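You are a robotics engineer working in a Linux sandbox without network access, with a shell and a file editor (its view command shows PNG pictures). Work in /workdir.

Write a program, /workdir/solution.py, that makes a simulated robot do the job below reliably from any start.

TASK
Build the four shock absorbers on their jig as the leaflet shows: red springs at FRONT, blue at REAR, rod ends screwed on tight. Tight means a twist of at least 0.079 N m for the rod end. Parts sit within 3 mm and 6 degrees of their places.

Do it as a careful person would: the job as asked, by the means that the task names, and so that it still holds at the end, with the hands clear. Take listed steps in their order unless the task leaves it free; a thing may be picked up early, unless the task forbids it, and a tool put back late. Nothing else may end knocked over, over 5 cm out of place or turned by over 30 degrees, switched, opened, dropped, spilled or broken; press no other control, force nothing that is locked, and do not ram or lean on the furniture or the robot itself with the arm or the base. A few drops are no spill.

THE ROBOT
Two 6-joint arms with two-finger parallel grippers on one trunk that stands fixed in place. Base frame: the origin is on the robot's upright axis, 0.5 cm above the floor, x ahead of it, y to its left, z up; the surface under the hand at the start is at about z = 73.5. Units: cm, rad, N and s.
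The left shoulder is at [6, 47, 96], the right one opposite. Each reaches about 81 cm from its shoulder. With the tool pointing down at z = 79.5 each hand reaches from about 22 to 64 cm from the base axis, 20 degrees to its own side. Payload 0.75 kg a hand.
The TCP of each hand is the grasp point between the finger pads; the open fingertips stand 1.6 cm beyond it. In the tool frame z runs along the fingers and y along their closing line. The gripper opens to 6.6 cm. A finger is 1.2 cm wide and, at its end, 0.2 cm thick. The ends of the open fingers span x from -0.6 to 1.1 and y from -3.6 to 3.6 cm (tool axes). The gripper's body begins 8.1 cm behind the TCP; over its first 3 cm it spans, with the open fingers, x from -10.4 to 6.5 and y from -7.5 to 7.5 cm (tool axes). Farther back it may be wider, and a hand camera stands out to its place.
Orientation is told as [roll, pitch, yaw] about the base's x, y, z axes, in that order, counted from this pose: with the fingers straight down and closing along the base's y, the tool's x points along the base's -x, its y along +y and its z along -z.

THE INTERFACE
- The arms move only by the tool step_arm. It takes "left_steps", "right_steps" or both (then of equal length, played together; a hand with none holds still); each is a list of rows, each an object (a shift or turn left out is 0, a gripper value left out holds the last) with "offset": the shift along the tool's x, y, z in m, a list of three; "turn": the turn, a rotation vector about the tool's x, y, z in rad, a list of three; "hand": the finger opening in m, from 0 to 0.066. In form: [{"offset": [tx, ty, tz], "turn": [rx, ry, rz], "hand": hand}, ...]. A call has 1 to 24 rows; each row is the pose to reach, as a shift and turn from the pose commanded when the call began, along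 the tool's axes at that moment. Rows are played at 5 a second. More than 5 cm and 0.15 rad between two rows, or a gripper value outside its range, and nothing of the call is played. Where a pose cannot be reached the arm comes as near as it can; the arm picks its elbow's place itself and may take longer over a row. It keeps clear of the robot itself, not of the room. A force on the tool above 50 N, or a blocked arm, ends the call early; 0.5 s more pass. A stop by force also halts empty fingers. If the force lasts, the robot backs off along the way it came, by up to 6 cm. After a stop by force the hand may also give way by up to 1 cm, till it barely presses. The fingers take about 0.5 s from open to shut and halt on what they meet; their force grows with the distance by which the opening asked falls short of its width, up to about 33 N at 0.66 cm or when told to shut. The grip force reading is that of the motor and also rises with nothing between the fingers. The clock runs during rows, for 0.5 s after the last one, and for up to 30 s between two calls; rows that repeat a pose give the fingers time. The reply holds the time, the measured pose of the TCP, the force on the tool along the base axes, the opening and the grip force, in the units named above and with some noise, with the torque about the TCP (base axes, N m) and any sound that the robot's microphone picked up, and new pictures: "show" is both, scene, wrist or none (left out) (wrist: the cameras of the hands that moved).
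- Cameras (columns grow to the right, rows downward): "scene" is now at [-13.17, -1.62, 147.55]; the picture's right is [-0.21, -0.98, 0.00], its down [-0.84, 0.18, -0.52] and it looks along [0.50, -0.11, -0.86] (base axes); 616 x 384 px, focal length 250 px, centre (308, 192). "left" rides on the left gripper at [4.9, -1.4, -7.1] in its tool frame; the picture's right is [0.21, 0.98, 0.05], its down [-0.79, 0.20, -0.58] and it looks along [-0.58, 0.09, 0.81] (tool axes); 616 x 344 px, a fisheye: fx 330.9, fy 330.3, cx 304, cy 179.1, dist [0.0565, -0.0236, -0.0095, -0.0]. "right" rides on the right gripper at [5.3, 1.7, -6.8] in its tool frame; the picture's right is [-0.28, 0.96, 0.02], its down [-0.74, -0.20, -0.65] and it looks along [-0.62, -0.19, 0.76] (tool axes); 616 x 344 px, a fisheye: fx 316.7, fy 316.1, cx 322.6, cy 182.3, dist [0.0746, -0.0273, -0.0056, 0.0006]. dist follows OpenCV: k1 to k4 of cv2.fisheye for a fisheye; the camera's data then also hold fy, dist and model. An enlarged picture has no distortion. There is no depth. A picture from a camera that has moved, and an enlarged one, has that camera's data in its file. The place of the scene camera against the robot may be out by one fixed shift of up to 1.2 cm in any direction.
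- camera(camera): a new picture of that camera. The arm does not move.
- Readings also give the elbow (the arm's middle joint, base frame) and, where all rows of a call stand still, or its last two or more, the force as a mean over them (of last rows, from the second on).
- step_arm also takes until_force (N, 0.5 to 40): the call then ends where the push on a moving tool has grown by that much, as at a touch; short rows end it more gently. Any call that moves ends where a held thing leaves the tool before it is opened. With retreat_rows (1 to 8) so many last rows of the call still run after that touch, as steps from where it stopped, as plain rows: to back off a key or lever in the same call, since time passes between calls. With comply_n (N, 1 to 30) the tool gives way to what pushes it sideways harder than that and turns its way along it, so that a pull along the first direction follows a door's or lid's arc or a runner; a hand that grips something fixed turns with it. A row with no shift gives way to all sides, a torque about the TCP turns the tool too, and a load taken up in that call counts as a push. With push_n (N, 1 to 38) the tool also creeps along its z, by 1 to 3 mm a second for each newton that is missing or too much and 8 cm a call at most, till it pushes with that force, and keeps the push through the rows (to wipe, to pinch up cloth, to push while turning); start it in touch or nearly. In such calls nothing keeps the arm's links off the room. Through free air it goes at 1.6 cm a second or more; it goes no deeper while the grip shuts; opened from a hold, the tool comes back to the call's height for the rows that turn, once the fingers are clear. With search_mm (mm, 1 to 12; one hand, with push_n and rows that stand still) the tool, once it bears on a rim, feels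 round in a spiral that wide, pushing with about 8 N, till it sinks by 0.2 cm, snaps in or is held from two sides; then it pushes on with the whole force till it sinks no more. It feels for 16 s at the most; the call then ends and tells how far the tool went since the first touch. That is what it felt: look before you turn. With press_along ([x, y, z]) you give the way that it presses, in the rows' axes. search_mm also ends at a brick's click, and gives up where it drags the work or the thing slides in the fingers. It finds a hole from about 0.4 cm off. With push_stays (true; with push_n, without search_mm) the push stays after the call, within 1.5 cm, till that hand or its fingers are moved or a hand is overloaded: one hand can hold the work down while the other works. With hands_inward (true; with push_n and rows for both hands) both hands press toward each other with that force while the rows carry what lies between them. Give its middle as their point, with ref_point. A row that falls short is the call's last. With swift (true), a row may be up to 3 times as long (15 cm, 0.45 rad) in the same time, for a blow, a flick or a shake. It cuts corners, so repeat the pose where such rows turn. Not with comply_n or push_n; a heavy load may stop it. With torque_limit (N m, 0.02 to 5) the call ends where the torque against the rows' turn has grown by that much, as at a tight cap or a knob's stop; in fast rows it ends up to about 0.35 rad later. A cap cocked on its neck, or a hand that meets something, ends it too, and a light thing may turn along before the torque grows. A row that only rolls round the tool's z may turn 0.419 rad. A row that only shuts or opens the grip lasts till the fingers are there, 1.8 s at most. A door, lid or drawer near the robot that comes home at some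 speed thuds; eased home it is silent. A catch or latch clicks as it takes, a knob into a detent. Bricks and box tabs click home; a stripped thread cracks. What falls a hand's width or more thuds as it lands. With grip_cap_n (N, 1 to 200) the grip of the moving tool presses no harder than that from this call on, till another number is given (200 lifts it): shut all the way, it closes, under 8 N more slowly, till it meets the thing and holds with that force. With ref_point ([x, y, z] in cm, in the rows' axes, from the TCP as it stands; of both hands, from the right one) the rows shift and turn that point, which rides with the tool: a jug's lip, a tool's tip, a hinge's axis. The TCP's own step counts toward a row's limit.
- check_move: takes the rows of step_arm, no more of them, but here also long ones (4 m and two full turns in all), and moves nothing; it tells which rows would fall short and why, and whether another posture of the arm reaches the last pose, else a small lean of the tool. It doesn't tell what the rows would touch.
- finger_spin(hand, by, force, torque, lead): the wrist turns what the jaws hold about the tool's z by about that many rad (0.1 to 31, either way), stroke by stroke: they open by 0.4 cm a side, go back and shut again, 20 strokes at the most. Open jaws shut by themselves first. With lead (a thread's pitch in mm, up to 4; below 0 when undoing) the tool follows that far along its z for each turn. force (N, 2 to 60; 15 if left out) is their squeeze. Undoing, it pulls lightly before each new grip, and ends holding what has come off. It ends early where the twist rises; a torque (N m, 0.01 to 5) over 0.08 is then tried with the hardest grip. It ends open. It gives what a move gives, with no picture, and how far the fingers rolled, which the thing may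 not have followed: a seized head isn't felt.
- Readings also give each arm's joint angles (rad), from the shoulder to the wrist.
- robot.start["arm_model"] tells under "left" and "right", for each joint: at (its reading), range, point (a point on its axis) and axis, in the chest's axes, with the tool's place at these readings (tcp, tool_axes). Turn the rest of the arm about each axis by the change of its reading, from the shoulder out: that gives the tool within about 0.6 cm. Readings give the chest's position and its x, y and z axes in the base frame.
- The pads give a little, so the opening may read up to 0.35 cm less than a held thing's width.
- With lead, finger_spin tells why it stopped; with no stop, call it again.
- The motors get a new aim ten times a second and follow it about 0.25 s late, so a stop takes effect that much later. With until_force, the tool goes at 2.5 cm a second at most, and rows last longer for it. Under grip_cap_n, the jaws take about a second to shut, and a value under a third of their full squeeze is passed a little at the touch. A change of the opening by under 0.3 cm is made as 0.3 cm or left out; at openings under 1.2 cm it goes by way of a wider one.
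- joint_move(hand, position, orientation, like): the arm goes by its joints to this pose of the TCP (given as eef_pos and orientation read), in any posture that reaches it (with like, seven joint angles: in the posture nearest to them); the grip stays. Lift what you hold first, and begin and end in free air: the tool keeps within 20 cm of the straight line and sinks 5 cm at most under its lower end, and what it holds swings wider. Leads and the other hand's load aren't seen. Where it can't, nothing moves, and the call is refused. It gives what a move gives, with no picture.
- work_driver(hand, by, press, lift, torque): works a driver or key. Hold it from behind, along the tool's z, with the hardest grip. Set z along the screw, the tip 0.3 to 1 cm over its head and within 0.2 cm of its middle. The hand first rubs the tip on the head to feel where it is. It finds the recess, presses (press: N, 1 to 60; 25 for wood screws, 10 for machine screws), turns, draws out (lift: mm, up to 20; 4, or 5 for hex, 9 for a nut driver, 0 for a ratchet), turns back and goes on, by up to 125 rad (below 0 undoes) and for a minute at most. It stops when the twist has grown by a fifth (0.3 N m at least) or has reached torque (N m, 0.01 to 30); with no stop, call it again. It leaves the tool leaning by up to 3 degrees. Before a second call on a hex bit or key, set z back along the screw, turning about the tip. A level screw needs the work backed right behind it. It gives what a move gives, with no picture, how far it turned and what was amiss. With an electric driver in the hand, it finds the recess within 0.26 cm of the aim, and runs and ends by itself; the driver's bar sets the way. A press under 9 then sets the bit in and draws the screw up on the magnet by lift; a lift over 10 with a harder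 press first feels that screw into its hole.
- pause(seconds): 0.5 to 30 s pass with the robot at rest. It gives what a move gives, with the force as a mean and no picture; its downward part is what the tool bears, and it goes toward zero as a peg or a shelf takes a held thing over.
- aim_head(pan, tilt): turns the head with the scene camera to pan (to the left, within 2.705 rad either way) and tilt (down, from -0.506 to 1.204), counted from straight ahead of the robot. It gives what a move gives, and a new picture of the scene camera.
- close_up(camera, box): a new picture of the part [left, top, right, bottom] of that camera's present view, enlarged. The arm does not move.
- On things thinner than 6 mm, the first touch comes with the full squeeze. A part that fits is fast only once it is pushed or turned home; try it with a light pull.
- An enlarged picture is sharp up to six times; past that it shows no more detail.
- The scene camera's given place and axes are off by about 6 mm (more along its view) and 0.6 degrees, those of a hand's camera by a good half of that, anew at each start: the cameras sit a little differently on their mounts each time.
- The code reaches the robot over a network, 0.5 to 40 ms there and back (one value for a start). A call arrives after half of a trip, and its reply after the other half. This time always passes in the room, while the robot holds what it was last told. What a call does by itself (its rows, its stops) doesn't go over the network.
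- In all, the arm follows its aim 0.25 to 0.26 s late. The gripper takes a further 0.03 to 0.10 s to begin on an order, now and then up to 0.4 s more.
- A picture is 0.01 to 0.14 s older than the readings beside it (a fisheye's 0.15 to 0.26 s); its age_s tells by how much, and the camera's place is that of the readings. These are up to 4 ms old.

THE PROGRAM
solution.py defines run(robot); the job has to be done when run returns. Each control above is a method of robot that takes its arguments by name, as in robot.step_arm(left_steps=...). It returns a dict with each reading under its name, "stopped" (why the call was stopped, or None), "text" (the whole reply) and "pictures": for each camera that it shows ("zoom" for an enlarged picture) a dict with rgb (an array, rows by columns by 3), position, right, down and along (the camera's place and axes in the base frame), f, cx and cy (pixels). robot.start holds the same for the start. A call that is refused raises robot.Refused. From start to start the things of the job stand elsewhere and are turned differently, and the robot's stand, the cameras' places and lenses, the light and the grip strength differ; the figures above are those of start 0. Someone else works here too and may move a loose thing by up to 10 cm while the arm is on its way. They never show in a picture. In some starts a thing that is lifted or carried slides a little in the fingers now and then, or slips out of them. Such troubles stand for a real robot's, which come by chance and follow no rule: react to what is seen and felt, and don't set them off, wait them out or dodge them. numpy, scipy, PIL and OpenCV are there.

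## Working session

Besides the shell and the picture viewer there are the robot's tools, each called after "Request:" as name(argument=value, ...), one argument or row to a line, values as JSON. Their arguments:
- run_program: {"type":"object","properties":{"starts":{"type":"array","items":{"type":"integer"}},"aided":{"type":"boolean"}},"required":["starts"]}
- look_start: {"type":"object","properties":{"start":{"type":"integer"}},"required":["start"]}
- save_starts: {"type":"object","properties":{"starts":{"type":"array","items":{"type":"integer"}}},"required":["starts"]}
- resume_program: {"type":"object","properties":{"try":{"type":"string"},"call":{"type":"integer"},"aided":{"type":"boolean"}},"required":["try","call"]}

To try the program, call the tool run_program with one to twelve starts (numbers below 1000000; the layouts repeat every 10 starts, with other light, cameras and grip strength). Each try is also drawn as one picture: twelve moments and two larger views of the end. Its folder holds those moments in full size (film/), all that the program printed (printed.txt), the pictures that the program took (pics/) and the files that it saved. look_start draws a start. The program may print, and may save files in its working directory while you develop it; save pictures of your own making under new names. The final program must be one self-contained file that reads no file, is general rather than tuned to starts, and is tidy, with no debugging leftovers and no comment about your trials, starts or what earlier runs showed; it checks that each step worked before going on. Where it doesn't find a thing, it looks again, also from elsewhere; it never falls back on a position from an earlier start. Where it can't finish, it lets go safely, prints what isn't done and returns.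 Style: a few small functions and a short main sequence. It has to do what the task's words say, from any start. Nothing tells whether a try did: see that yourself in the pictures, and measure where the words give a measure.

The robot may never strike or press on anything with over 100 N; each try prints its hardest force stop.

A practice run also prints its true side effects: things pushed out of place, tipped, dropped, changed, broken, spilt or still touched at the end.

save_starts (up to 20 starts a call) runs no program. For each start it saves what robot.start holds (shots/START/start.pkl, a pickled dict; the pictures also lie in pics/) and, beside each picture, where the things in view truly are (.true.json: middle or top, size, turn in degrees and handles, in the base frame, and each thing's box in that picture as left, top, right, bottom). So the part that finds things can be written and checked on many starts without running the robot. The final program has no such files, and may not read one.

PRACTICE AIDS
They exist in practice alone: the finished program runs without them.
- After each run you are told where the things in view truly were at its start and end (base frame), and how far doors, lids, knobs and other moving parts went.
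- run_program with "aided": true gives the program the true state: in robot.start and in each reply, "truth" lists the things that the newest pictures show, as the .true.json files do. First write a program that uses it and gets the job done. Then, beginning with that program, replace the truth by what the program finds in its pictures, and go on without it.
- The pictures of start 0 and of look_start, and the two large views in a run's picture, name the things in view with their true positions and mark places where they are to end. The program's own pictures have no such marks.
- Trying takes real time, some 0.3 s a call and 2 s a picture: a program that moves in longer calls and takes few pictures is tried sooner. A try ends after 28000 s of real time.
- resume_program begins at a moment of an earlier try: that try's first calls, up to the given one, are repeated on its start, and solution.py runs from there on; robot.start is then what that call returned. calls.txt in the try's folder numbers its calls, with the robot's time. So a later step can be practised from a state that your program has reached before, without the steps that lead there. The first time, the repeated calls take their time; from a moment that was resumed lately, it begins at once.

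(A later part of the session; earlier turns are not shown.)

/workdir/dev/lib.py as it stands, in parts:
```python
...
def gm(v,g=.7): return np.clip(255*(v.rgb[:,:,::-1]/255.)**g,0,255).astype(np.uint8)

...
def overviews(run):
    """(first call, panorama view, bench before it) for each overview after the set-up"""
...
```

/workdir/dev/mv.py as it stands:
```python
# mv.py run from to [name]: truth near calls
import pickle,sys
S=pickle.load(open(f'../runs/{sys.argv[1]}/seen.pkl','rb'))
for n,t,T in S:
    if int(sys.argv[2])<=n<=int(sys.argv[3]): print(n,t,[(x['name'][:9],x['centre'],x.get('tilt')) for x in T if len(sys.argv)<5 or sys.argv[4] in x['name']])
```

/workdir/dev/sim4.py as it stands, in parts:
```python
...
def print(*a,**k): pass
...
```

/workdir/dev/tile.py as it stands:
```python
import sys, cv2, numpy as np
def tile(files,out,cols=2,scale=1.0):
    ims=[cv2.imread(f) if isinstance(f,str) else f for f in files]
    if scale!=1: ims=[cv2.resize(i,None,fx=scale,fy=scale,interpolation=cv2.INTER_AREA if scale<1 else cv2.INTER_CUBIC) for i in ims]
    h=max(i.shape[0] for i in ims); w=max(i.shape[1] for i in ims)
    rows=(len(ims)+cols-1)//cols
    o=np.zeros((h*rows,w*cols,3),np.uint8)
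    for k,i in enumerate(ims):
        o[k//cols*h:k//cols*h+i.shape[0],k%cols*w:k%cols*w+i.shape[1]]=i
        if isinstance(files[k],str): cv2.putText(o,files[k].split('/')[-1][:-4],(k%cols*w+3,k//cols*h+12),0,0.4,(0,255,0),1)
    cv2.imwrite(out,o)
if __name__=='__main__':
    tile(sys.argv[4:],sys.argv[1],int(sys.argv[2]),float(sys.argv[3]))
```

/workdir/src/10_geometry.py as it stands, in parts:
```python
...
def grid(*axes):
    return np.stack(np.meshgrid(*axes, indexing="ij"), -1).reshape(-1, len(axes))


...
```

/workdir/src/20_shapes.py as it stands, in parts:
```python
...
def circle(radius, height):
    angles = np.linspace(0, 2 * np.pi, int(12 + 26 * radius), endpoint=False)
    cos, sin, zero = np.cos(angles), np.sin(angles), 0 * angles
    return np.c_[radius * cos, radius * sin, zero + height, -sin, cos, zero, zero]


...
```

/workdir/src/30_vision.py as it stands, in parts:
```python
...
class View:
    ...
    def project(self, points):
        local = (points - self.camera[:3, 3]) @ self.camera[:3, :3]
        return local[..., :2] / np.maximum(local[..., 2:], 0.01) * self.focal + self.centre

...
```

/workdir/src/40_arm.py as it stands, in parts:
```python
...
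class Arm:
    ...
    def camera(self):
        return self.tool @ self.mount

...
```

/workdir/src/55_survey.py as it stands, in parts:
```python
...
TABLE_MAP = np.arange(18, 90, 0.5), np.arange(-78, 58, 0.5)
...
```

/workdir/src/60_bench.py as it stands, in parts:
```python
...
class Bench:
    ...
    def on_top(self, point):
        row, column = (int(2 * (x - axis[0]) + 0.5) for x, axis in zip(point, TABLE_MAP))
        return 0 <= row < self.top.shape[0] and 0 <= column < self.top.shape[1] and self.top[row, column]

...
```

Request:
run_program(
  starts=[62,63,64,65,66,67,68,69,70,71],
  aided=true,
)

```text
start 62: the program ran to its end; ended at 2250 s after 1618 calls; force stops 0; side effects: none; picture: runs/052_start62/film.png
truly, at the start (base frame, cm): damper middle [34.8, 21.8, 80.0], turned -41.0 degrees; preload collar middle [55.4, -16.7, 74.7], turned -168.0 degrees; red coil spring middle [46.7, 13.2, 77.1], turned -40.0 degrees; yellow spring cup middle [38.0, -18.3, 74.9], turned 67.0 degrees; damper middle [40.5, 19.9, 80.0], turned 45.0 degrees; preload collar middle [30.2, -30.5, 74.7], turned -161.0 degrees; red coil spring middle [56.4, -4.1, 77.1], turned 115.0 degrees; yellow spring cup middle [56.6, -21.5, 74.9], turned -149.0 degrees; damper middle [32.9, 16.1, 80.0], turned -117.0 degrees; preload collar middle [52.1, -43.7, 74.7], turned -114.0 degrees; blue coil spring middle [60.9, 24.9, 77.1], turned 83.0 degrees; yellow spring cup middle [67.2, -27.8, 74.9], turned 107.0 degrees; damper middle [38.6, 14.2, 80.0], turned 31.0 degrees; preload collar middle [58.4, -49.1, 74.7], turned 88.0 degrees; blue coil spring middle [53.1, 16.7, 77.1], turned -101.0 degrees; rod end middle [39.4, -29.4, 75.1], turned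 152.0 degrees
truly, at the end (base frame, cm): damper middle [48.0, -18.4, 80.1], turned -96.0 degrees; preload collar middle [48.0, -18.4, 77.6], turned 138.0 degrees; red coil spring middle [48.6, -5.3, 80.8], turned -95.0 degrees; yellow spring cup middle [48.6, -5.2, 83.8], turned 165.0 degrees; damper middle [48.9, 1.4, 80.1], turned 85.0 degrees; preload collar middle [48.9, 1.3, 77.6], turned 68.0 degrees; red coil spring middle [48.8, 1.4, 80.8], turned 97.0 degrees; yellow spring cup middle [48.0, -18.4, 83.8], turned 125.0 degrees; damper middle [48.6, -5.2, 80.1], turned -96.0 degrees; blue coil spring middle [48.3, -11.8, 80.8], turned 13.0 degrees; yellow spring cup middle [48.9, 1.4, 83.8], turned 146.0 degrees; damper middle [48.3, -11.8, 80.1], turned 85.0 degrees; blue coil spring middle [48.0, -18.5, 80.8], turned 117.0 degrees; rod end middle [48.0, -18.4, 85.5], turned -25.0 degrees; rod end middle [48.3, -11.8, 85.5], turned -27.0 degrees; rod end middle [48.9, 1.4, 85.5], turned 138.0 degrees
Setback: the rod end is not in the right hand @ 1218 rod end 0 try 0
! done @ 1603 screw 3
real time 2790 cpu 294 sim 2250 @ 1603 screw 3

start 63: the program ran to its end; ended at 2184 s after 1496 calls; force stops 0; side effects: none; picture: runs/052_start63/film.png
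truly, at the start (base frame, cm): damper middle [35.1, 21.8, 79.7], turned 126.0 degrees; preload collar middle [36.0, -1.5, 74.5], turned -165.0 degrees; red coil spring middle [63.6, 25.5, 76.8], turned -84.0 degrees; yellow spring cup middle [42.9, -22.1, 74.6], turned 166.0 degrees; damper middle [41.1, 22.2, 79.7], turned -24.0 degrees; preload collar middle [59.7, -14.4, 74.5], turned -46.0 degrees; red coil spring middle [53.3, 10.3, 76.8], turned -111.0 degrees; yellow spring cup middle [43.5, -46.3, 74.6], turned -37.0 degrees; damper middle [35.5, 15.8, 79.7], turned 122.0 degrees; preload collar middle [31.1, -10.7, 74.5], turned -107.0 degrees; blue coil spring middle [61.9, 5.0, 76.8], turned 48.0 degrees; yellow spring cup middle [63.7, -23.1, 74.6], turned 131.0 degrees; damper middle [41.5, 16.2, 79.7], turned 158.0 degrees; preload collar middle [65.4, -11.1, 74.5], turned 126.0 degrees; blue coil spring middle [53.3, 19.7, 76.8], turned -92.0 degrees; yellow spring cup middle [40.4, -9.1, 74.6], turned -82.0 degrees
truly, at the end (base frame, cm): damper middle [46.9, -12.3, 79.9], turned 86.0 degrees; preload collar middle [47.1, -5.8, 77.4], turned 165.0 degrees; red coil spring middle [47.2, 0.8, 80.6], turned -124.0 degrees; yellow spring cup middle [47.4, 7.4, 83.5], turned -140.0 degrees; damper middle [47.3, 0.8, 79.9], turned 85.0 degrees; preload collar middle [47.0, -12.3, 77.4], turned -24.0 degrees; red coil spring middle [47.4, 7.4, 80.6], turned -105.0 degrees; damper middle [47.1, -5.8, 79.9], turned 86.0 degrees; blue coil spring middle [47.0, -12.4, 80.6], turned 22.0 degrees; yellow spring cup middle [47.0, -12.4, 83.5], turned 144.0 degrees; damper middle [47.4, 7.4, 79.9], turned 86.0 degrees; preload collar middle [47.4, 7.4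, 77.4], turned 88.0 degrees; blue coil spring middle [47.2, -5.8, 80.6], turned -143.0 degrees; yellow spring cup middle [47.3, 0.8, 83.5], turned 51.0 degrees; rod end middle [46.9, -12.3, 85.2], turned 145.0 degrees; lower gear case middle [40.3, -64.7, 76.3], turned -46.0 degrees
! done @ 1488 screw 3
real time 2859 cpu 293 sim 2184 @ 1488 screw 3

start 64: the program ran to its end; ended at 2077 s after 1501 calls; force stops 0; side effects: none; picture: runs/052_start64/film.png
truly, at the start (base frame, cm): damper middle [46.4, 26.2, 81.0], turned -148.0 degrees; preload collar middle [42.4, -47.5, 75.0], turned -163.0 degrees; red coil spring middle [60.0, -0.5, 77.7], turned 88.0 degrees; yellow spring cup middle [41.5, -10.1, 75.2], turned -71.0 degrees; damper middle [53.1, 24.4, 81.0], turned 30.0 degrees; preload collar middle [67.4, -32.4, 75.0], turned 88.0 degrees; red coil spring middle [67.6, 9.9, 77.7], turned -71.0 degrees; yellow spring cup middle [58.8, -9.1, 75.2], turned 66.0 degrees; damper middle [44.6, 19.6, 81.0], turned -49.0 degrees; preload collar middle [64.0, -23.0, 75.0], turned -86.0 degrees; blue coil spring middle [53.6, 33.4, 77.7], turned 132.0 degrees; yellow spring cup middle [52.9, -45.7, 75.2], turned 170.0 degrees; damper middle [51.3, 17.8, 81.0], turned -15.0 degrees; preload collar middle [31.0, -29.6, 75.0], turned 132.0 degrees; blue coil spring middle [59.6, 5.1, 77.7], turned -71.0 degrees; yellow spring cup middle [57.0, -34.8, 75.2], turned -15.0 degrees
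truly, at the end (base frame, cm): damper middle [49.6, -2.1, 81.2], turned -95.0 degrees; red coil spring middle [49.7, -2.2, 82.0], turned -40.0 degrees; yellow spring cup middle [49.7, -2.1, 85.3], turned 23.0 degrees; damper middle [49.9, 5.4, 81.2], turned 85.0 degrees; preload collar middle [49.2, -17.1, 78.3], turned -160.0 degrees; red coil spring middle [49.8, 5.4, 82.0], turned -110.0 degrees; yellow spring cup middle [49.9, 5.4, 85.3], turned 73.0 degrees; damper middle [49.2, -17.1, 81.2], turned -94.0 degrees; preload collar middle [49.6, -2.1, 78.3], turned -157.0 degrees; blue coil spring middle [49.4, -9.6, 82.0], turned 93.0 degrees; yellow spring cup middle [49.4, -9.6, 85.3], turned -108.0 degrees; damper middle [49.4, -9.6, 81.2], turned -94.0 degrees; blue coil spring middle [49.2, -17.1, 82.0], turned 159.0 degrees; yellow spring cup middle [49.2, -17.1, 85.3], turned 64.0 degrees; rod end middle [49.6, -2.1, 87.3], turned -174.0 degrees; rod end middle [49.4, -9.6, 87.3], turned -175.0 degrees
Setback: the rod end is not where it was expected @ 1325 rod end 3 try 0
! done @ 1493 screw 3
real time 2574 cpu 275 sim 2077 @ 1493 screw 3

start 65: the program ran to its end; ended at 2120 s after 1476 calls; force stops 0; side effects: none; picture: runs/052_start65/film.png
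truly, at the start (base frame, cm): damper middle [37.8, 18.1, 79.3], turned -91.0 degrees; preload collar middle [61.2, -32.0, 73.8], turned -27.0 degrees; red coil spring middle [52.8, 29.6, 76.3], turned -86.0 degrees; yellow spring cup middle [28.6, -37.2, 74.0], turned -180.0 degrees; damper middle [43.8, 20.0, 79.3], turned 12.0 degrees; preload collar middle [59.2, -22.4, 73.8], turned 172.0 degrees; red coil spring middle [60.0, 19.4, 76.3], turned -73.0 degrees; yellow spring cup middle [56.8, -45.5, 74.0], turned 34.0 degrees; damper middle [39.7, 12.0, 79.3], turned -165.0 degrees; preload collar middle [61.7, -13.2, 73.8], turned -34.0 degrees; blue coil spring middle [63.1, -4.6, 76.3], turned -110.0 degrees; yellow spring cup middle [33.2, -23.5, 74.0], turned 32.0 degrees; damper middle [45.8, 14.0, 79.3], turned -60.0 degrees; preload collar middle [25.7, -31.5, 73.8], turned 140.0 degrees; blue coil spring middle [51.5, 18.4, 76.3], turned -102.0 degrees; yellow spring cup middle [60.3, -36.7, 74.0], turned -134.0 degrees
truly, at the end (base frame, cm): damper middle [49.7, -9.4, 79.5], turned -93.0 degrees; preload collar middle [49.7, -9.4, 76.9], turned -13.0 degrees; red coil spring middle [50.2, 4.5, 80.3], turned -153.0 degrees; damper middle [50.2, 4.6, 79.5], turned 87.0 degrees; preload collar middle [50.0, -2.4, 76.9], turned 89.0 degrees; red coil spring middle [50.0, -2.3, 80.3], turned -81.0 degrees; yellow spring cup middle [56.8, -45.5, 74.0], turned 34.0 degrees; damper middle [50.0, -2.4, 79.5], turned 86.0 degrees; preload collar middle [50.2, 4.6, 76.9], turned -100.0 degrees; blue coil spring middle [49.8, -9.4, 80.3], turned 135.0 degrees; yellow spring cup middle [49.8, -9.4, 83.4], turned 106.0 degrees; damper middle [49.5, -16.3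, 79.5], turned -92.0 degrees; blue coil spring middle [51.5, 18.4, 76.3], turned -102.0 degrees; yellow spring cup middle [50.2, 4.6, 83.4], turned -37.0 degrees; rod end middle [50.0, -2.4, 85.2], turned -168.0 degrees; rod end middle [49.1, -32.2, 74.9], turned 129.0 degrees
Setback: the collar is not where it was expected @ 468 collar 3 try 0
Setback: the collar is not where it was expected @ 529 collar 3 try 1
Setback: the collar is not where it was expected @ 592 collar 3 try 2
Setback: no collar can be picked up @ 652 collar 3 try 3
Setback: no collar can be picked up @ 666 collar 3 try 4
Setback: no collar can be picked up @ 679 collar 3 try 5
Setback: no collar can be picked up @ 692 collar 3 try 6
Setback: no collar can be picked up @ 696 collar 3 try 0
Setback: no collar can be picked up @ 709 collar 3 try 1
Setback: no collar can be picked up @ 722 collar 3 try 2
Setback: no collar can be picked up @ 735 collar 3 try 3
Setback: no collar can be picked up @ 748 collar 3 try 4
Setback: no collar can be picked up @ 761 collar 3 try 5
Setback: no collar can be picked up @ 774 collar 3 try 6
Not done: shock absorber 4 from the front, from its collar on. @ 1465 screw 0
! done @ 1465 screw 0
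real time 2806 cpu 522 sim 2120 @ 1465 screw 0

start 66: the program ran to its end; ended at 2231 s after 1611 calls; force stops 0; side effects: none; picture: runs/052_start66/film.png
truly, at the start (base frame, cm): damper middle [44.5, 31.6, 79.3], turned -21.0 degrees; preload collar middle [61.3, -16.2, 74.1], turned 76.0 degrees; red coil spring middle [59.8, 36.0, 76.4], turned 154.0 degrees; yellow spring cup middle [41.9, -3.5, 74.2], turned -125.0 degrees; damper middle [48.6, 36.0, 79.3], turned -147.0 degrees; red coil spring middle [65.4, 21.2, 76.4], turned -118.0 degrees; yellow spring cup middle [60.8, 6.1, 74.2], turned 76.0 degrees; damper middle [48.9, 27.5, 79.3], turned -95.0 degrees; blue coil spring middle [66.4, 7.6, 76.4], turned -59.0 degrees; yellow spring cup middle [62.2, -7.4, 74.2], turned 71.0 degrees; damper middle [53.0, 31.8, 79.3], turned 63.0 degrees; blue coil spring middle [60.0, 17.2, 76.4], turned -104.0 degrees; yellow spring cup middle [32.7, -18.7, 74.2], turned 130.0 degrees; rod end middle [42.1, -9.3, 74.2], turned -50.0 degrees; rod end middle [49.4, -13.6, 75.7], turned 88.0 degrees; rod end middle [53.3, -21.1, 75.1], turned 5.0 degrees
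truly, at the end (base frame, cm): damper middle [54.7, 12.5, 79.5], turned -89.0 degrees; preload collar middle [54.7, 12.5, 77.0], turned 133.0 degrees; red coil spring middle [54.6, 12.5, 80.2], turned 60.0 degrees; yellow spring cup middle [54.8, 5.9, 83.1], turned -157.0 degrees; damper middle [54.9, 5.9, 79.5], turned -88.0 degrees; red coil spring middle [54.8, 5.9, 80.2], turned -137.0 degrees; yellow spring cup middle [54.7, 12.5, 83.1], turned 120.0 degrees; damper middle [55.1, -0.6, 79.5], turned 91.0 degrees; yellow spring cup middle [55.3, -7.3, 83.1], turned 179.0 degrees; damper middle [55.3, -7.2, 79.5], turned 90.0 degrees; blue coil spring middle [55.3, -7.3, 80.2], turned -115.0 degrees; rod end middle [55.3, -7.2, 84.8], turned 18.0 degrees; lower gear case middle [49.0, -51.0, 75.9], turned -54.0 degrees
Setback: the right arm cannot reach that far @ 360 ready damper 3
! done @ 1589 screw 3
real time 2823 cpu 319 sim 2231 @ 1589 screw 3

start 67: the program crashed; ended at 2945 s after 1798 calls; force stops 0; side effects: sk end1 is still touched; picture: runs/052_start67/film.png
truly, at the start (base frame, cm): damper middle [40.0, 5.2, 79.7], turned -71.0 degrees; preload collar middle [37.0, -11.8, 73.8], turned 58.0 degrees; red coil spring middle [58.3, -0.3, 76.4], turned 148.0 degrees; yellow spring cup middle [61.7, -40.2, 73.9], turned -128.0 degrees; damper middle [46.5, 7.4, 79.7], turned -27.0 degrees; preload collar middle [43.1, -31.7, 73.8], turned 159.0 degrees; red coil spring middle [46.8, 14.7, 76.4], turned 34.0 degrees; yellow spring cup middle [49.9, -64.7, 73.9], turned -145.0 degrees; damper middle [42.2, -1.3, 79.7], turned 2.0 degrees; preload collar middle [62.0, -33.0, 73.8], turned -102.0 degrees; blue coil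 spring middle [68.3, -21.7, 76.4], turned -41.0 degrees; yellow spring cup middle [31.2, -60.0, 73.9], turned 104.0 degrees; damper middle [48.7, 1.0, 79.7], turned 127.0 degrees; preload collar middle [63.3, -48.8, 73.8], turned 46.0 degrees; blue coil spring middle [63.0, -2.8, 76.4], turned 64.0 degrees; yellow spring cup middle [64.0, -24.3, 73.9], turned -87.0 degrees
truly, at the end (base frame, cm): damper middle [62.4, -18.8, 74.5], turned 138.0 degrees; preload collar middle [51.7, -18.9, 77.1], turned 25.0 degrees; red coil spring middle [51.8, -18.9, 80.7], turned 69.0 degrees; yellow spring cup middle [61.7, -40.2, 73.9], turned -128.0 degrees; damper middle [52.9, -41.6, 74.7], turned 54.0 degrees; preload collar middle [63.4, -16.3, 74.8], turned 157.0 degrees; red coil spring middle [46.8, 14.7, 76.4], turned 34.0 degrees; yellow spring cup middle [52.1, -26.3, 84.0], turned -52.0 degrees; damper middle [51.7, -18.9, 79.9], turned -91.0 degrees; preload collar middle [52.8, -40.9, 74.8], turned 150.0 degrees; blue coil spring middle [52.1, -26.3, 80.7], turned -69.0 degrees; yellow spring cup middle [51.7, -18.9, 84.1], turned -171.0 degrees; damper middle [52.1, -26.4, 79.9], turned 92.0 degrees; preload collar middle [52.1, -26.3, 77.1], turned 3.0 degrees; blue coil spring middle [28.7, 0.2, 76.4], turned 118.0 degrees; rod end middle [48.3, -40.1, 74.9], turned -134.0 degrees
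Setback: the collar is not where it was expected @ 316 collar 0 try 0
Setback: the collar does not show in its seat @ 362 ready collar 0
Setback: no damper can be picked up @ 449 damper 0 try 0
Setback: no damper can be picked up @ 511 damper 0 try 1
Setback: the right arm was stopped: stopped in row 6 (right hand): the held thing left the tool; the commanded @ 573 damper 0 try 2
Setback: no damper can be picked up @ 639 damper 0 try 3
Setback: no damper can be picked up @ 701 damper 0 try 4
Setback: no damper can be picked up @ 763 damper 0 try 5
Setback: no damper can be picked up @ 825 damper 0 try 6
Setback: no damper can be picked up @ 888 damper 0 try 0
Setback: no damper can be picked up @ 949 damper 0 try 1
Setback: no damper can be picked up @ 1010 damper 0 try 2
Setback: no damper can be picked up @ 1071 damper 0 try 3
Setback: no damper can be picked up @ 1123 damper 0 try 4
Setback: no damper can be picked up @ 1137 damper 0 try 5
Setback: no damper can be picked up @ 1150 damper 0 try 6
Setback: the collar does not show in its seat @ 1185 ready collar 3
Setback: the blue spring does not show over its place @ 1319 ready blue spring 3
Setback: the blue spring does not show over its place @ 1349 ready blue spring 3
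Setback: no damper can be picked up @ 1393 damper 3 try 0
Setback: no damper can be picked up @ 1406 damper 3 try 1
Setback: no damper can be picked up @ 1419 damper 3 try 2
Setback: no damper can be picked up @ 1432 damper 3 try 3
Setback: no damper can be picked up @ 1445 damper 3 try 4
Setback: no damper can be picked up @ 1458 damper 3 try 5
Setback: no damper can be picked up @ 1471 damper 3 try 6
Setback: no damper can be picked up @ 1486 damper 3 try 0
Setback: no damper can be picked up @ 1499 damper 3 try 1
Setback: no damper can be picked up @ 1512 damper 3 try 2
Setback: no damper can be picked up @ 1525 damper 3 try 3
Setback: no damper can be picked up @ 1538 damper 3 try 4
Setback: no damper can be picked up @ 1551 damper 3 try 5
Setback: no damper can be picked up @ 1564 damper 3 try 6
Setback: the cup does not show in its seat @ 1641 ready cup 2

start 68: the program ran to its end; ended at 2141 s after 1521 calls; force stops 0; side effects: none; picture: runs/052_start68/film.png
truly, at the start (base frame, cm): damper middle [43.0, 20.4, 80.3], turned 40.0 degrees; preload collar middle [62.5, -7.0, 75.0], turned 161.0 degrees; red coil spring middle [69.0, 23.3, 77.3], turned -162.0 degrees; yellow spring cup middle [61.0, -39.8, 75.1], turned 77.0 degrees; damper middle [48.7, 22.5, 80.3], turned -147.0 degrees; preload collar middle [30.8, -16.2, 75.0], turned 91.0 degrees; red coil spring middle [62.1, 24.8, 77.3], turned -94.0 degrees; yellow spring cup middle [57.2, -10.5, 75.1], turned 0.0 degrees; damper middle [45.2, 14.7, 80.3], turned 143.0 degrees; preload collar middle [66.7, -23.5, 75.0], turned 61.0 degrees; blue coil spring middle [60.0, -1.7, 77.3], turned 5.0 degrees; yellow spring cup middle [36.7, -6.7, 75.1], turned 50.0 degrees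; damper middle [50.8, 16.8, 80.3], turned -22.0 degrees; preload collar middle [66.7, -37.5, 75.0], turned -46.0 degrees; blue coil spring middle [66.5, 2.3, 77.3], turned -117.0 degrees; yellow spring cup middle [31.5, -5.7, 75.1], turned -26.0 degrees
truly, at the end (base frame, cm): damper middle [49.4, -10.1, 80.4], turned -96.0 degrees; preload collar middle [48.9, -16.8, 77.9], turned -178.0 degrees; red coil spring middle [50.5, 3.1, 81.1], turned 171.0 degrees; yellow spring cup middle [49.4, -10.1, 84.1], turned 158.0 degrees; damper middle [48.9, -16.7, 80.4], turned 82.0 degrees; preload collar middle [49.9, -3.5, 77.9], turned 137.0 degrees; red coil spring middle [49.9, -3.5, 81.1], turned -73.0 degrees; yellow spring cup middle [48.8, -16.7, 84.1], turned 4.0 degrees; damper middle [49.9, -3.5, 80.4], turned 85.0 degrees; blue coil spring middle [49.4, -10.1, 81.1], turned -111.0 degrees; yellow spring cup middle [49.9, -3.5, 84.1], turned 116.0 degrees; damper middle [50.5, 3.1, 80.4], turned -96.0 degrees; blue coil spring middle [48.9, -16.8, 81.1], turned 126.0 degrees; yellow spring cup middle [50.5, 3.1, 84.1], turned -52.0 degrees; rod end middle [49.9, -3.5, 85.8], turned 27.0 degrees; rod end middle [48.9, -16.7, 85.8], turned -99.0 degrees
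Setback: the right arm cannot reach that far @ 208 ready damper 2
Setback: the cup does not show in its seat @ 886 ready cup 3
! done @ 1511 screw 3
real time 2740 cpu 298 sim 2141 @ 1511 screw 3

start 69: the program ran to its end; ended at 2058 s after 1539 calls; force stops 0; side effects: none; picture: runs/052_start69/film.png
truly, at the start (base frame, cm): damper middle [42.5, 29.2, 79.2], turned -36.0 degrees; preload collar middle [34.5, -35.6, 73.6], turned -155.0 degrees; red coil spring middle [71.9, 17.6, 76.1], turned 79.0 degrees; yellow spring cup middle [39.5, 1.7, 73.8], turned 130.0 degrees; damper middle [48.3, 26.7, 79.2], turned -113.0 degrees; preload collar middle [37.5, -4.7, 73.6], turned -65.0 degrees; red coil spring middle [56.3, 18.0, 76.1], turned -113.0 degrees; yellow spring cup middle [56.8, -42.1, 73.8], turned 103.0 degrees; damper middle [39.9, 23.3, 79.2], turned -6.0 degrees; preload collar middle [60.1, -33.8, 73.6], turned 158.0 degrees; blue coil spring middle [56.8, 6.8, 76.1], turned -19.0 degrees; yellow spring cup middle [57.1, -14.7, 73.8], turned -171.0 degrees; damper middle [45.8, 20.8, 79.2], turned -5.0 degrees; preload collar middle [37.6, -14.1, 73.6], turned -85.0 degrees; blue coil spring middle [62.7, 43.0, 76.1], turned -112.0 degrees; yellow spring cup middle [62.0, -21.5, 73.8], turned 153.0 degrees
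truly, at the end (base frame, cm): damper middle [50.2, 3.4, 79.4], turned 88.0 degrees; red coil spring middle [50.3, 10.4, 80.1], turned 46.0 degrees; yellow spring cup middle [50.1, 3.4, 83.2], turned 160.0 degrees; damper middle [50.1, -3.6, 79.4], turned -94.0 degrees; preload collar middle [50.2, 3.4, 76.7], turned 9.0 degrees; red coil spring middle [50.2, 3.4, 80.1], turned -76.0 degrees; yellow spring cup middle [50.1, -3.6, 83.2], turned 159.0 degrees; damper middle [50.0, -10.6, 79.4], turned -91.0 degrees; preload collar middle [50.3, 10.4, 76.7], turned -145.0 degrees; blue coil spring middle [50.1, -3.6, 80.1], turned -129.0 degrees; yellow spring cup middle [50.3, 10.4, 83.2], turned 156.0 degrees; damper middle [50.3, 10.4, 79.4], turned 88.0 degrees; preload collar middle [50.1, -3.6, 76.7], turned -61.0 degrees; blue coil spring middle [50.0, -10.6, 80.1], turned -147.0 degrees; yellow spring cup middle [50.0, -10.6, 83.2], turned -116.0 degrees; rod end middle [50.0, -10.6, 85.0], turned -154.0 degrees
Setback: the red spring is not where it was expected @ 559 red spring 1 try 0
! done @ 1522 screw 3
real time 2654 cpu 303 sim 2058 @ 1522 screw 3

start 70: the program ran to its end; ended at 2176 s after 1526 calls; force stops 0; side effects: none; picture: runs/052_start70/film.png
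truly, at the start (base frame, cm): damper middle [47.3, 25.5, 79.4], turned 67.0 degrees; preload collar middle [50.8, -29.9, 73.9], turned -118.0 degrees; red coil spring middle [66.0, 10.4, 76.3], turned -104.0 degrees; yellow spring cup middle [36.0, 5.9, 74.1], turned 35.0 degrees; damper middle [53.2, 23.4, 79.4], turned 37.0 degrees; preload collar middle [47.2, -23.9, 73.9], turned -77.0 degrees; red coil spring middle [65.3, 3.4, 76.3], turned -83.0 degrees; yellow spring cup middle [63.4, -8.1, 74.1], turned 149.0 degrees; damper middle [45.1, 19.6, 79.4], turned -139.0 degrees; preload collar middle [65.8, -20.1, 73.9], turned 155.0 degrees; blue coil spring middle [67.6, 25.9, 76.3], turned -9.0 degrees; yellow spring cup middle [27.6, -3.5, 74.1], turned 3.0 degrees; damper middle [51.0, 17.5, 79.4], turned -157.0 degrees; preload collar middle [39.6, -43.6, 73.9], turned -175.0 degrees; blue coil spring middle [60.1, -3.8, 76.3], turned -87.0 degrees; yellow spring cup middle [55.1, -9.8, 74.1], turned -50.0 degrees
truly, at the end (base frame, cm): damper middle [48.6, -0.5, 79.6], turned 85.0 degrees; preload collar middle [49.3, 6.4, 77.0], turned -87.0 degrees; red coil spring middle [48.7, -0.5, 80.3], turned -85.0 degrees; yellow spring cup middle [48.6, -0.5, 83.3], turned -17.0 degrees; damper middle [49.3, 6.4, 79.6], turned -95.0 degrees; preload collar middle [48.6, -0.5, 77.0], turned -39.0 degrees; red coil spring middle [49.2, 6.4, 80.3], turned -82.0 degrees; yellow spring cup middle [49.3, 6.4, 83.3], turned 151.0 degrees; damper middle [47.3, -14.1, 79.6], turned 85.0 degrees; preload collar middle [47.9, -7.2, 77.0], turned 119.0 degrees; blue coil spring middle [47.3, -14.2, 80.3], turned -36.0 degrees; yellow spring cup middle [48.0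, -7.3, 83.3], turned -153.0 degrees; damper middle [48.0, -7.3, 79.6], turned 84.0 degrees; preload collar middle [47.3, -14.2, 77.0], turned -35.0 degrees; blue coil spring middle [48.0, -7.3, 80.3], turned -108.0 degrees; yellow spring cup middle [47.3, -14.2, 83.3], turned -153.0 degrees
Setback: the left camera gets no view @ 169 ready damper 2
Setback: the left camera gets no view @ 172 ready damper 2
! done @ 1507 screw 3
real time 2824 cpu 317 sim 2176 @ 1507 screw 3

start 71: the program ran to its end; ended at 2101 s after 1561 calls; force stops 0; side effects: none; picture: runs/052_start71/film.png
truly, at the start (base frame, cm): damper middle [36.8, 17.1, 80.7], turned -158.0 degrees; preload collar middle [64.7, 6.8, 75.3], turned 127.0 degrees; red coil spring middle [56.0, 15.3, 77.7], turned -48.0 degrees; yellow spring cup middle [63.9, -39.0, 75.4], turned 142.0 degrees; damper middle [43.0, 17.9, 80.7], turned -122.0 degrees; preload collar middle [66.4, -24.6, 75.3], turned 149.0 degrees; red coil spring middle [62.2, 1.8, 77.7], turned -42.0 degrees; yellow spring cup middle [56.9, -37.3, 75.4], turned -12.0 degrees; damper middle [37.6, 10.9, 80.7], turned -22.0 degrees; preload collar middle [52.6, -41.0, 75.3], turned -19.0 degrees; blue coil spring middle [50.9, 28.7, 77.7], turned -145.0 degrees; yellow spring cup middle [72.1, -21.2, 75.4], turned -157.0 degrees; damper middle [43.8, 11.7, 80.7], turned 143.0 degrees; preload collar middle [65.1, -7.8, 75.3], turned -88.0 degrees; blue coil spring middle [52.3, 24.6, 77.7], turned -109.0 degrees; yellow spring cup middle [42.5, -10.2, 75.4], turned -178.0 degrees
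truly, at the end (base frame, cm): damper middle [53.8, -17.0, 80.9], turned -90.0 degrees; preload collar middle [53.9, -17.0, 78.3], turned 51.0 degrees; red coil spring middle [53.5, -3.3, 81.6], turned -56.0 degrees; yellow spring cup middle [53.2, 3.6, 84.7], turned -109.0 degrees; damper middle [53.2, 3.6, 80.9], turned -91.0 degrees; red coil spring middle [53.2, 3.5, 81.6], turned 3.0 degrees; yellow spring cup middle [53.6, -10.1, 84.7], turned 45.0 degrees; damper middle [53.4, -3.3, 80.9], turned 89.0 degrees; preload collar middle [53.6, -10.1, 78.3], turned -68.0 degrees; blue coil spring middle [53.6, -10.1, 81.6], turned -55.0 degrees; yellow spring cup middle [53.8, -17.0, 84.7], turned -155.0 degrees; damper middle [53.7, -10.1, 80.9], turned 89.0 degrees; blue coil spring middle [53.8, -17.0, 81.6], turned 145.0 degrees; yellow spring cup middle [53.5, -3.3, 84.7], turned -112.0 degrees; rod end middle [53.8, -17.0, 86.4], turned -4.0 degrees; rod end middle [53.4, -3.3, 86.4], turned -170.0 degrees
! done @ 1547 screw 3
real time 2650 cpu 290 sim 2101 @ 1547 screw 3
```

```bash
cd /workdir/dev; cat lg; ./lg 052_start65 "collar 3 try 0" 60 | cut -c1-200 | head -50; ls ../runs/052_start67
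```

```text
#!/bin/sh
# lg run [from-pattern] [lines]
grep -v '^  File\|^    [a-z_]*[a-z_][a-z_.(]\|^  *[~^][~^]\|^Traceback\|^$\|^<run' /workdir/runs/$1*/log.txt | sed -n "/${2:-jig}/,\$p" | sed 's/  */ /g;s/\[ /[/g;s/ \]/]/g' | cut -c1-170 | head -${3:-40}
-- collar 3 try 0 call 461 t 620
fetch collar 0.54
Setback: the collar is not where it was expected
 sigma=(1, 1, 1, lean, lean, turn), centre=thing.middle))
-- collar 3 try 1 call 468 t 631
around [59.59 -4.85 75.] [(array([51.2 , 8.63, 75.77]), np.float64(0.93)), (array([52.8 , -8.02, 75.77]), np.float64(0.82))] 487
around [58. 0. 73.78] [(array([52.2 , -4.09, 75.77]), np.float64(0.99)), (array([51.2 , 8.63, 75.77]), np.float64(0.93))] 493
around [58. -20. 73.78] [(array([52.2 , -4.09, 75.77]), np.float64(0.99)), (array([51.2 , 8.63, 75.77]), np.float64(0.93))] 498
around [58. 20. 73.78] [(array([52.2 , -4.09, 75.77]), np.float64(0.99)), (array([51.2 , 8.63, 75.77]), np.float64(0.93))] 502
around [58. -40. 73.78] [(array([52.2 , -4.09, 75.77]), np.float64(0.99)), (array([51.2 , 8.63, 75.77]), np.float64(0.93))] 506
around [58. 38. 73.78] [(array([52.2 , -4.09, 75.77]), np.float64(0.99)), (array([51.2 , 8.63, 75.77]), np.float64(0.93))] 510
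around [40. 0. 73.78] [(array([52.2 , -4.09, 75.77]), np.float64(0.99)), (array([51.2 , 8.63, 75.77]), np.float64(0.93))] 513
around [40. -20. 73.78] [(array([52.2 , -4.09, 75.77]), np.float64(0.99)), (array([51.2 , 8.63, 75.77]), np.float64(0.93))] 517
around [40. 20. 73.78] [(array([52.2 , -4.09, 75.77]), np.float64(0.99)), (array([51.2 , 8.63, 75.77]), np.float64(0.93))] 521
around [40. -40. 73.78] [(array([60.93, -63.87, 75.2]), np.float64(1.08)), (array([52.2 , -4.09, 75.77]), np.float64(0.99))] 525
fetch collar 1.59
Setback: the collar is not where it was expected
 sigma=(1, 1, 1, lean, lean, turn), centre=thing.middle))
-- collar 3 try 2 call 529 t 765
around [59.59 -4.85 75.] [(array([51.09, 1. , 75.77]), np.float64(0.93)), (array([53.2 , -3.87, 75.77]), np.float64(0.74))] 547
around [58. 0. 73.78] [(array([51.96, -3.85, 75.77]), np.float64(1.01)), (array([51.09, 1. , 75.77]), np.float64(0.93))] 552
around [58. -20. 73.78] [(array([51.96, -3.85, 75.77]), np.float64(1.01)), (array([51.09, 1. , 75.77]), np.float64(0.93))] 557
around [58. 20. 73.78] [(array([51.96, -3.85, 75.77]), np.float64(1.01)), (array([51.09, 1. , 75.77]), np.float64(0.93))] 561
around [58. -40. 73.78] [(array([51.96, -3.85, 75.77]), np.float64(1.01)), (array([51.09, 1. , 75.77]), np.float64(0.93))] 565
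around [58. 38. 73.78] [(array([51.96, -3.85, 75.77]), np.float64(1.01)), (array([51.09, 1. , 75.77]), np.float64(0.93))] 569
around [40. 0. 73.78] [(array([53.57, -4.69, 75.77]), np.float64(1.04)), (array([51.09, 1. , 75.77]), np.float64(0.93))] 572
around [40. -20. 73.78] [(array([53.57, -4.69, 75.77]), np.float64(1.04)), (array([51.09, 1. , 75.77]), np.float64(0.93))] 576
around [40. 20. 73.78] [(array([53.57, -4.69, 75.77]), np.float64(1.04)), (array([51.09, 1. , 75.77]), np.float64(0.93))] 580
around [40. -40. 73.78] [(array([64.19, -65.3 , 75.2]), np.float64(1.06)), (array([53.57, -4.69, 75.77]), np.float64(1.04))] 584
around [40. 38. 73.78] [(array([64.19, -65.3 , 75.2]), np.float64(1.06)), (array([53.57, -4.69, 75.77]), np.float64(1.04))] 588
fetch collar 1.32
Setback: the collar is not where it was expected
 sigma=(1, 1, 1, lean, lean, turn), centre=thing.middle))
-- collar 3 try 3 call 592 t 902
around [59.59 -4.85 75.] [(array([53.24, -3.88, 75.77]), np.float64(0.75)), (array([51.31, 0.28, 74.8]), np.float64(0.71))] 611
around [58. 0. 73.78] [(array([51.91, -3.82, 75.77]), np.float64(1.01)), (array([52.29, 9.63, 75.77]), np.float64(0.85))] 616
around [58. -20. 73.78] [(array([51.91, -3.82, 75.77]), np.float64(1.01)), (array([52.29, 9.63, 75.77]), np.float64(0.85))] 621
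around [58. 20. 73.78] [(array([51.91, -3.82, 75.77]), np.float64(1.01)), (array([52.29, 9.63, 75.77]), np.float64(0.85))] 625
around [58. -40. 73.78] [(array([51.91, -3.82, 75.77]), np.float64(1.01)), (array([77.68, -64.56, 75.2]), np.float64(0.87))] 629
around [58. 38. 73.78] [(array([51.91, -3.82, 75.77]), np.float64(1.01)), (array([77.68, -64.56, 75.2]), np.float64(0.87))] 633
around [40. 0. 73.78] [(array([53.44, -4.57, 75.77]), np.float64(1.04)), (array([77.68, -64.56, 75.2]), np.float64(0.87))] 636
around [40. -20. 73.78] [(array([53.44, -4.57, 75.77]), np.float64(1.04)), (array([77.68, -64.56, 75.2]), np.float64(0.87))] 640
around [40. 20. 73.78] [(array([53.44, -4.57, 75.77]), np.float64(1.04)), (array([77.68, -64.56, 75.2]), np.float64(0.87))] 644
around [40. -40. 73.78] [(array([53.44, -4.57, 75.77]), np.float64(1.04)), (array([62.75, -64.61, 75.2]), np.float64(1.03))] 648
around [40. 38. 73.78] [(array([53.44, -4.57, 75.77]), np.float64(1.04)), (array([62.75, -64.61, 75.2]), np.float64(1.03))] 652
fetch collar inf
Setback: no collar can be picked up
-- collar 3 try 4 call 652 t 1027
fetch collar inf
Setback: no collar can be picked up
calls.txt
film
film.png
log.txt
pics
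printed.txt
solution.py
```

```bash
cd /workdir/dev; cat v.py p.py c.py vv.sh; cat ../runs/052_start67/printed.txt | tail -5
```

```text
# v.py run call0 call1 [name]
from lib import *
R,C=load(sys.argv[1]); calls=eval(sys.argv[2]); rs=[r for r in R if r['call'] in calls and 'view' in r]
ims=[]; size=int(sys.argv[3]) if len(sys.argv)>3 else 400
for c in sorted({r['call'] for r in rs}):
    g=[r for r in rs if r['call']==c]; v=unpack(g[0]['view']); k=size/v.size.max(); im=cv2.resize(gm(v),None,fx=k,fy=k,interpolation=cv2.INTER_AREA)
    for r,col in zip([r for r in g if 'found' in r],[(0,255,0),(255,0,255),(0,255,255),(255,255,0)]):
        for u in (v.project(v.outline(ut(r['found']),[ut(o) for o in r.get('others',())])[0])+.5)*k:
            if 0<=u[0]<im.shape[1] and 0<=u[1]<im.shape[0] and len(sys.argv)<5: im[int(u[1]),int(u[0])]=col
    cam=g[0].get('cam',g[0].get('side',''))
    if cam!='scene' and v.camera[2,1]>0: im=im[::-1,::-1].copy()
    cv2.putText(im,'%d %s '%(c,cam[:1])+' '.join('%.2f'%r.get('share',0) for r in g),(3,14),0,.5,(255,0,255),1); ims.append(im)
tile(ims,'a.png',min(len(ims),2000//size))
# p.py run calls [size]: raw pictures by call number
import sys,glob,cv2,numpy as np,json,os
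from tile import tile
d=sorted(glob.glob('/workdir/runs/'+sys.argv[1]+'*'))[-1]; size=int(sys.argv[3]) if len(sys.argv)>3 else 330; ims=[]
fs=sorted((f for f in glob.glob(d+'/pics/*_zoom.png')),key=lambda f:int(os.path.basename(f).split('_')[0]))
cs=[int(l.split()[0]) for l in open(d+'/calls.txt') if 'close_up' in l]; F=dict(zip(cs[::-1],fs[::-1]))
for c in eval(sys.argv[2]):
    if c in F:
        f=F[c]; im=cv2.imread(f); k=size/max(im.shape[:2]); im=cv2.resize((255*(im/255.)**.7).astype(np.uint8),None,fx=k,fy=k,interpolation=cv2.INTER_AREA)
        if json.load(open(f[:-4]+'.json'))['down'][2]>0: im=im[::-1,::-1].copy()
        cv2.putText(im,str(c),(3,14),0,.5,(255,0,255),1); ims.append(im)
tile(ims,'a.png',min(len(ims),1700//size))
# c.py run from to
from lib import *
R,C=load(sys.argv[1])
for n,name,kw,r in C:
    if int(sys.argv[2])<=n<=int(sys.argv[3]):
        s=kw.get('hand') or next((k[:-6] for k in kw if k.endswith('_steps')),None)
        if s is None: print(n,name,round(r['clock'],1),r.get('left_width'),r.get('right_width')); continue
        extra=[l for l in r['text'].split('\n') if not any(l.startswith(k) for k in ('clock','left_','right_','chest','head'))]
        print(n,name[:5],s[0],len(kw.get(s+'_steps',())),round(r['clock'],1),r[s+'_eef_pos'],'w',r[s+'_width'],r[s+'_grip_force'],'F',r[s+'_force'],r[s+'_ft_torque'][2],' '.join(extra)[:int(sys.argv[4]) if len(sys.argv)>4 else 60])
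#!/bin/sh
# vv.sh size run calls run calls ...
s=$1; shift; i=0; rm -f vv_*.png
while [ $# -gt 1 ]; do python3 v.py $1 "$2" $s; cp a.png vv_$i.png; i=$((i+1)); shift; shift; done
python3 -c "
import cv2,glob,numpy as np
from tile import tile
ims=[]
for f in sorted(glob.glob('vv_*.png')):
    im=cv2.imread(f)
    ims+=[t for y in range(0,im.shape[0],$s) for x in range(0,im.shape[1],$s) for t in [im[y:y+$s,x:x+$s]] if t.any()]
tile(ims,'a.png',min(len(ims),1900//$s))"
Setback: no damper can be picked up @ 1525 damper 3 try 3
Setback: no damper can be picked up @ 1538 damper 3 try 4
Setback: no damper can be picked up @ 1551 damper 3 try 5
Setback: no damper can be picked up @ 1564 damper 3 try 6
Setback: the cup does not show in its seat @ 1641 ready cup 2
```

```bash
cd /workdir/dev; python3 mv.py 052_start65 1 700 collar | cut -c1-160 | tail -12; python3 v.py 052_start65 'range(461,469)' 500; sed -n 80,120p lib.py; cat t12.py
```

```text
683 1061.2 [('preload c', [49.7, -9.3, 76.9], 0), ('preload c', [50.0, -2.4, 76.9], 0), ('preload c', [50.3, 4.5, 76.9], 0), ('preload c', [20.8, -38.1, 73.8], 
684 1061.2 [('preload c', [49.7, -9.3, 76.9], 0), ('preload c', [50.0, -2.4, 76.9], 0), ('preload c', [50.3, 4.5, 76.9], 0), ('preload c', [20.8, -38.1, 73.8], 
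685 1061.2 [('preload c', [49.7, -9.3, 76.9], 0), ('preload c', [50.0, -2.4, 76.9], 0), ('preload c', [50.3, 4.5, 76.9], 0), ('preload c', [20.8, -38.1, 73.8], 
686 1061.2 [('preload c', [49.7, -9.3, 76.9], 0), ('preload c', [50.0, -2.4, 76.9], 0), ('preload c', [50.3, 4.5, 76.9], 0), ('preload c', [20.8, -38.1, 73.8], 
687 1061.2 [('preload c', [49.7, -9.3, 76.9], 0), ('preload c', [50.0, -2.4, 76.9], 0), ('preload c', [50.3, 4.5, 76.9], 0), ('preload c', [20.8, -38.1, 73.8], 
688 1061.2 [('preload c', [49.7, -9.3, 76.9], 0), ('preload c', [50.0, -2.4, 76.9], 0), ('preload c', [50.3, 4.5, 76.9], 0), ('preload c', [20.8, -38.1, 73.8], 
689 1061.2 [('preload c', [49.7, -9.3, 76.9], 0), ('preload c', [50.0, -2.4, 76.9], 0), ('preload c', [50.3, 4.5, 76.9], 0), ('preload c', [20.8, -38.1, 73.8], 
690 1061.2 [('preload c', [49.7, -9.3, 76.9], 0), ('preload c', [50.0, -2.4, 76.9], 0), ('preload c', [50.3, 4.5, 76.9], 0), ('preload c', [20.8, -38.1, 73.8], 
691 1061.2 [('preload c', [49.7, -9.3, 76.9], 0), ('preload c', [50.0, -2.4, 76.9], 0), ('preload c', [50.3, 4.5, 76.9], 0), ('preload c', [20.8, -38.1, 73.8], 
692 1061.2 [('preload c', [49.7, -9.3, 76.9], 0), ('preload c', [50.0, -2.4, 76.9], 0), ('preload c', [50.3, 4.5, 76.9], 0), ('preload c', [20.8, -38.1, 73.8], 
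699 1079.7 [('preload c', [49.7, -9.3, 76.9], 0), ('preload c', [50.0, -2.4, 76.9], 0), ('preload c', [50.3, 4.5, 76.9], 0), ('preload c', [20.8, -38.1, 73.8], 
700 1079.7 [('preload c', [49.7, -9.3, 76.9], 0), ('preload c', [50.0, -2.4, 76.9], 0), ('preload c', [50.3, 4.5, 76.9], 0), ('preload c', [20.8, -38.1, 73.8], 
            return r
        return call
def pan2(s):
    v,_=pan(s); p=pickle.load(open('/workdir/dev/pans2.pkl','rb'))[s]; v.camera[:]=p['cam']; return v,Thing(JIG,*p['jig']),p['table'],[ut(t) for t in p['things']]
def world(s):
    w=pickle.load(open('/workdir/dev/worlds.pkl','rb'))[s]; b=Bench.__new__(Bench); b.table=w['table']; b.jig=Thing(JIG,*w['jig']); b.scale=b.jig.scale; b.top=w['top']
    b.loose=[ut(t) for t in w['loose']]; b.strips=[ut(t) for t in w['strips']]; b.fixtures=[leaflets(b)]; b.clutter=obstacle(w['clutter']); b.stacks=[[],[],[],[]]; return b
def arms_of(R,name=None):
    S=pickle.loads([r for r in R if r['tag']=='mark' and name in (None,r['name'])][0]['state']); A={}
    for d in S['arms']:
        a=Arm.__new__(Arm); vars(a).update(d); a.load=ut(a.load); A[a.side]=a
    return A,S
def ut(p): return obstacle(p[0]) if p and isinstance(p[0],np.ndarray) else p and Thing(SH[p[0]] if isinstance(p[0],str) else fingers_shape(p[0]),p[1].copy(),p[2])
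def bench_at(R,name):
    A,s=arms_of(R,name); b=Bench.__new__(Bench); b.arms=list(A.values())
    b.jig=ut(s['jig']); b.scale=b.jig.scale; b.table=s['table']; b.loose=[ut(p) for p in s['loose']]; b.fixtures=[ut(p) for p in s['fixtures']]; b.stacks=[[ut(p) for p in x] for x in s['stacks']]
    b.disturbed=set(); b.examined=[]; b.doubted=[]; b.tried_grasps=[]; b.tight=[]; b.top=s['top']; b.clutter=ut(s['clutter']); b.strips=[ut(p) for p in s['strips']]; return b
class SPY: n=0; clock=0
def rec(*a,**k): pass
def raw(run,call):
    import os
    d=sorted(glob.glob('/workdir/runs/'+run+'*'))[-1]
    fs=sorted((f for f in glob.glob(d+'/pics/*_zoom.png')),key=lambda f:int(os.path.basename(f).split('_')[0]))
    cs=[int(l.split()[0]) for l in open(d+'/calls.txt') if 'close_up' in l]; p=pic(dict(zip(cs[::-1],fs[::-1]))[call]); return View(p,camT(p))
def big(v,things,others=(),crop=280,k=2,g=.55):
    U=np.vstack([v.project(v.outline(t,others)[0]) for t in things]); c=np.clip((U.min(0)+U.max(0))/2,crop/2,v.size-crop/2); o=(c-crop/2).astype(int)
    im=cv2.resize(gm(v,g)[o[1]:o[1]+crop,o[0]:o[0]+crop],None,fx=k,fy=k,interpolation=cv2.INTER_CUBIC)
    for u in (U-o+.5)*k-.5: cv2.circle(im,tuple(np.round(u).astype(int).tolist()),1,(0,255,0),-1)
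    return im[::-1,::-1].copy() if v.camera[2,1]>0 else im
def pt(t): return t.shape.name,t.pose.copy(),t.scale
def pack(v): return None
def overviews(run):
    """(first call, panorama view, bench before it) for each overview after the set-up"""
    import os
    d='/workdir/runs/'+run; R,_=load(run); marks=[r for r in R if r['tag']=='mark']
    fs=sorted((f for f in glob.glob(d+'/pics/*_zoom.png')),key=lambda f:int(os.path.basename(f).split('_')[0]))
    L=[l for l in open(d+'/calls.txt') if 'close_up' in l]; F=[(int(l.split()[0]),f) for l,f in zip(L[::-1],fs[::-1]) if json.load(open(f[:-4]+'.json'))['position'][2]>135][::-1]
    groups=[]
    for c,f in F:
        if c<marks[0]['call']: continue
        if groups and groups[-1][-1][0]==c-1: groups[-1].append((c,f))
from lib import *
import lib
for c,name,mk,b in overviews('051_start57'):
    print(c,name,[p.middle.round(1) for p in b.loose if p.shape is CUP])
    if c>870: break
    if c<600: continue
    v=mk(); SCORES.clear(); col=Colours(v)
    print('  refine',[round(refine(col,p,b.parts([p]))[1],2) for p in b.loose if p.shape is CUP])
    survey(b,v); print('  ',[(p.shape.name,p.middle.round(1),round(s,2)) for p,s in SCORES[:8]])
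    t=Thing(CUP,pose((61.7,-40.2,b.table)),b.scale); print('  true',refine(col,t,[])[1])
im=gm(v); k=1900/im.shape[1]; cv2.imwrite('a.png',cv2.resize(im,None,fx=k,fy=k,interpolation=cv2.INTER_AREA))
```

View /workdir/dev/a.png

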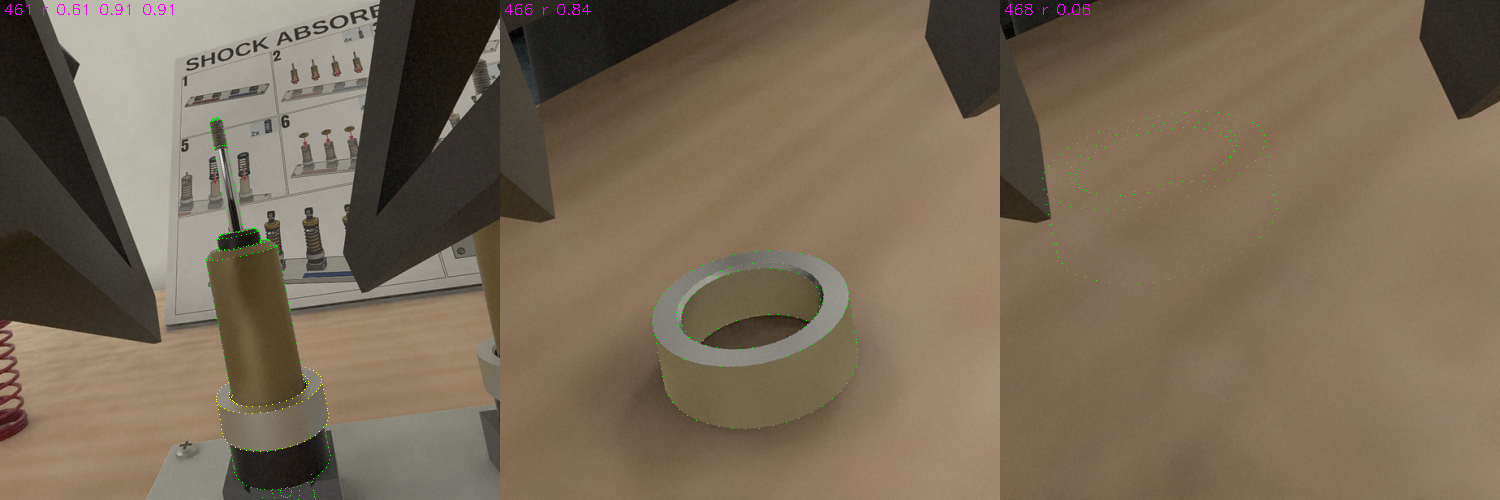

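```bash
cd /workdir/dev; export OMP_NUM_THREADS=1; cat > t13.py <<'EOF'
from lib import *
for c,name,mk,b in overviews('052_start65'):
    if c<468: continue
    v=mk(); break
im=gm(v)
for p in grid(*TABLE_MAP,[b.table])[::1]:
    if b.on_top(p) and p[0]%2==0 and p[1]%2==0:
        u=v.project(p); cv2.circle(im,tuple(u.astype(int).tolist()),2,(0,255,0) if p[0]%10 and p[1]%10 else (255,0,0),-1)
cv2.circle(im,tuple(v.project(np.array([20.8,-38.1,b.table+.5])).astype(int).tolist()),40,(0,0,255),2)
k=1700/im.shape[1]; cv2.imwrite('a.png',cv2.resize(im,None,fx=k,fy=k,interpolation=cv2.INTER_AREA))
print(v.camera[:3,3])
EOF
timeout 200 python3 t13.py
```

```text
[-11.097  -1.674 149.804]
```

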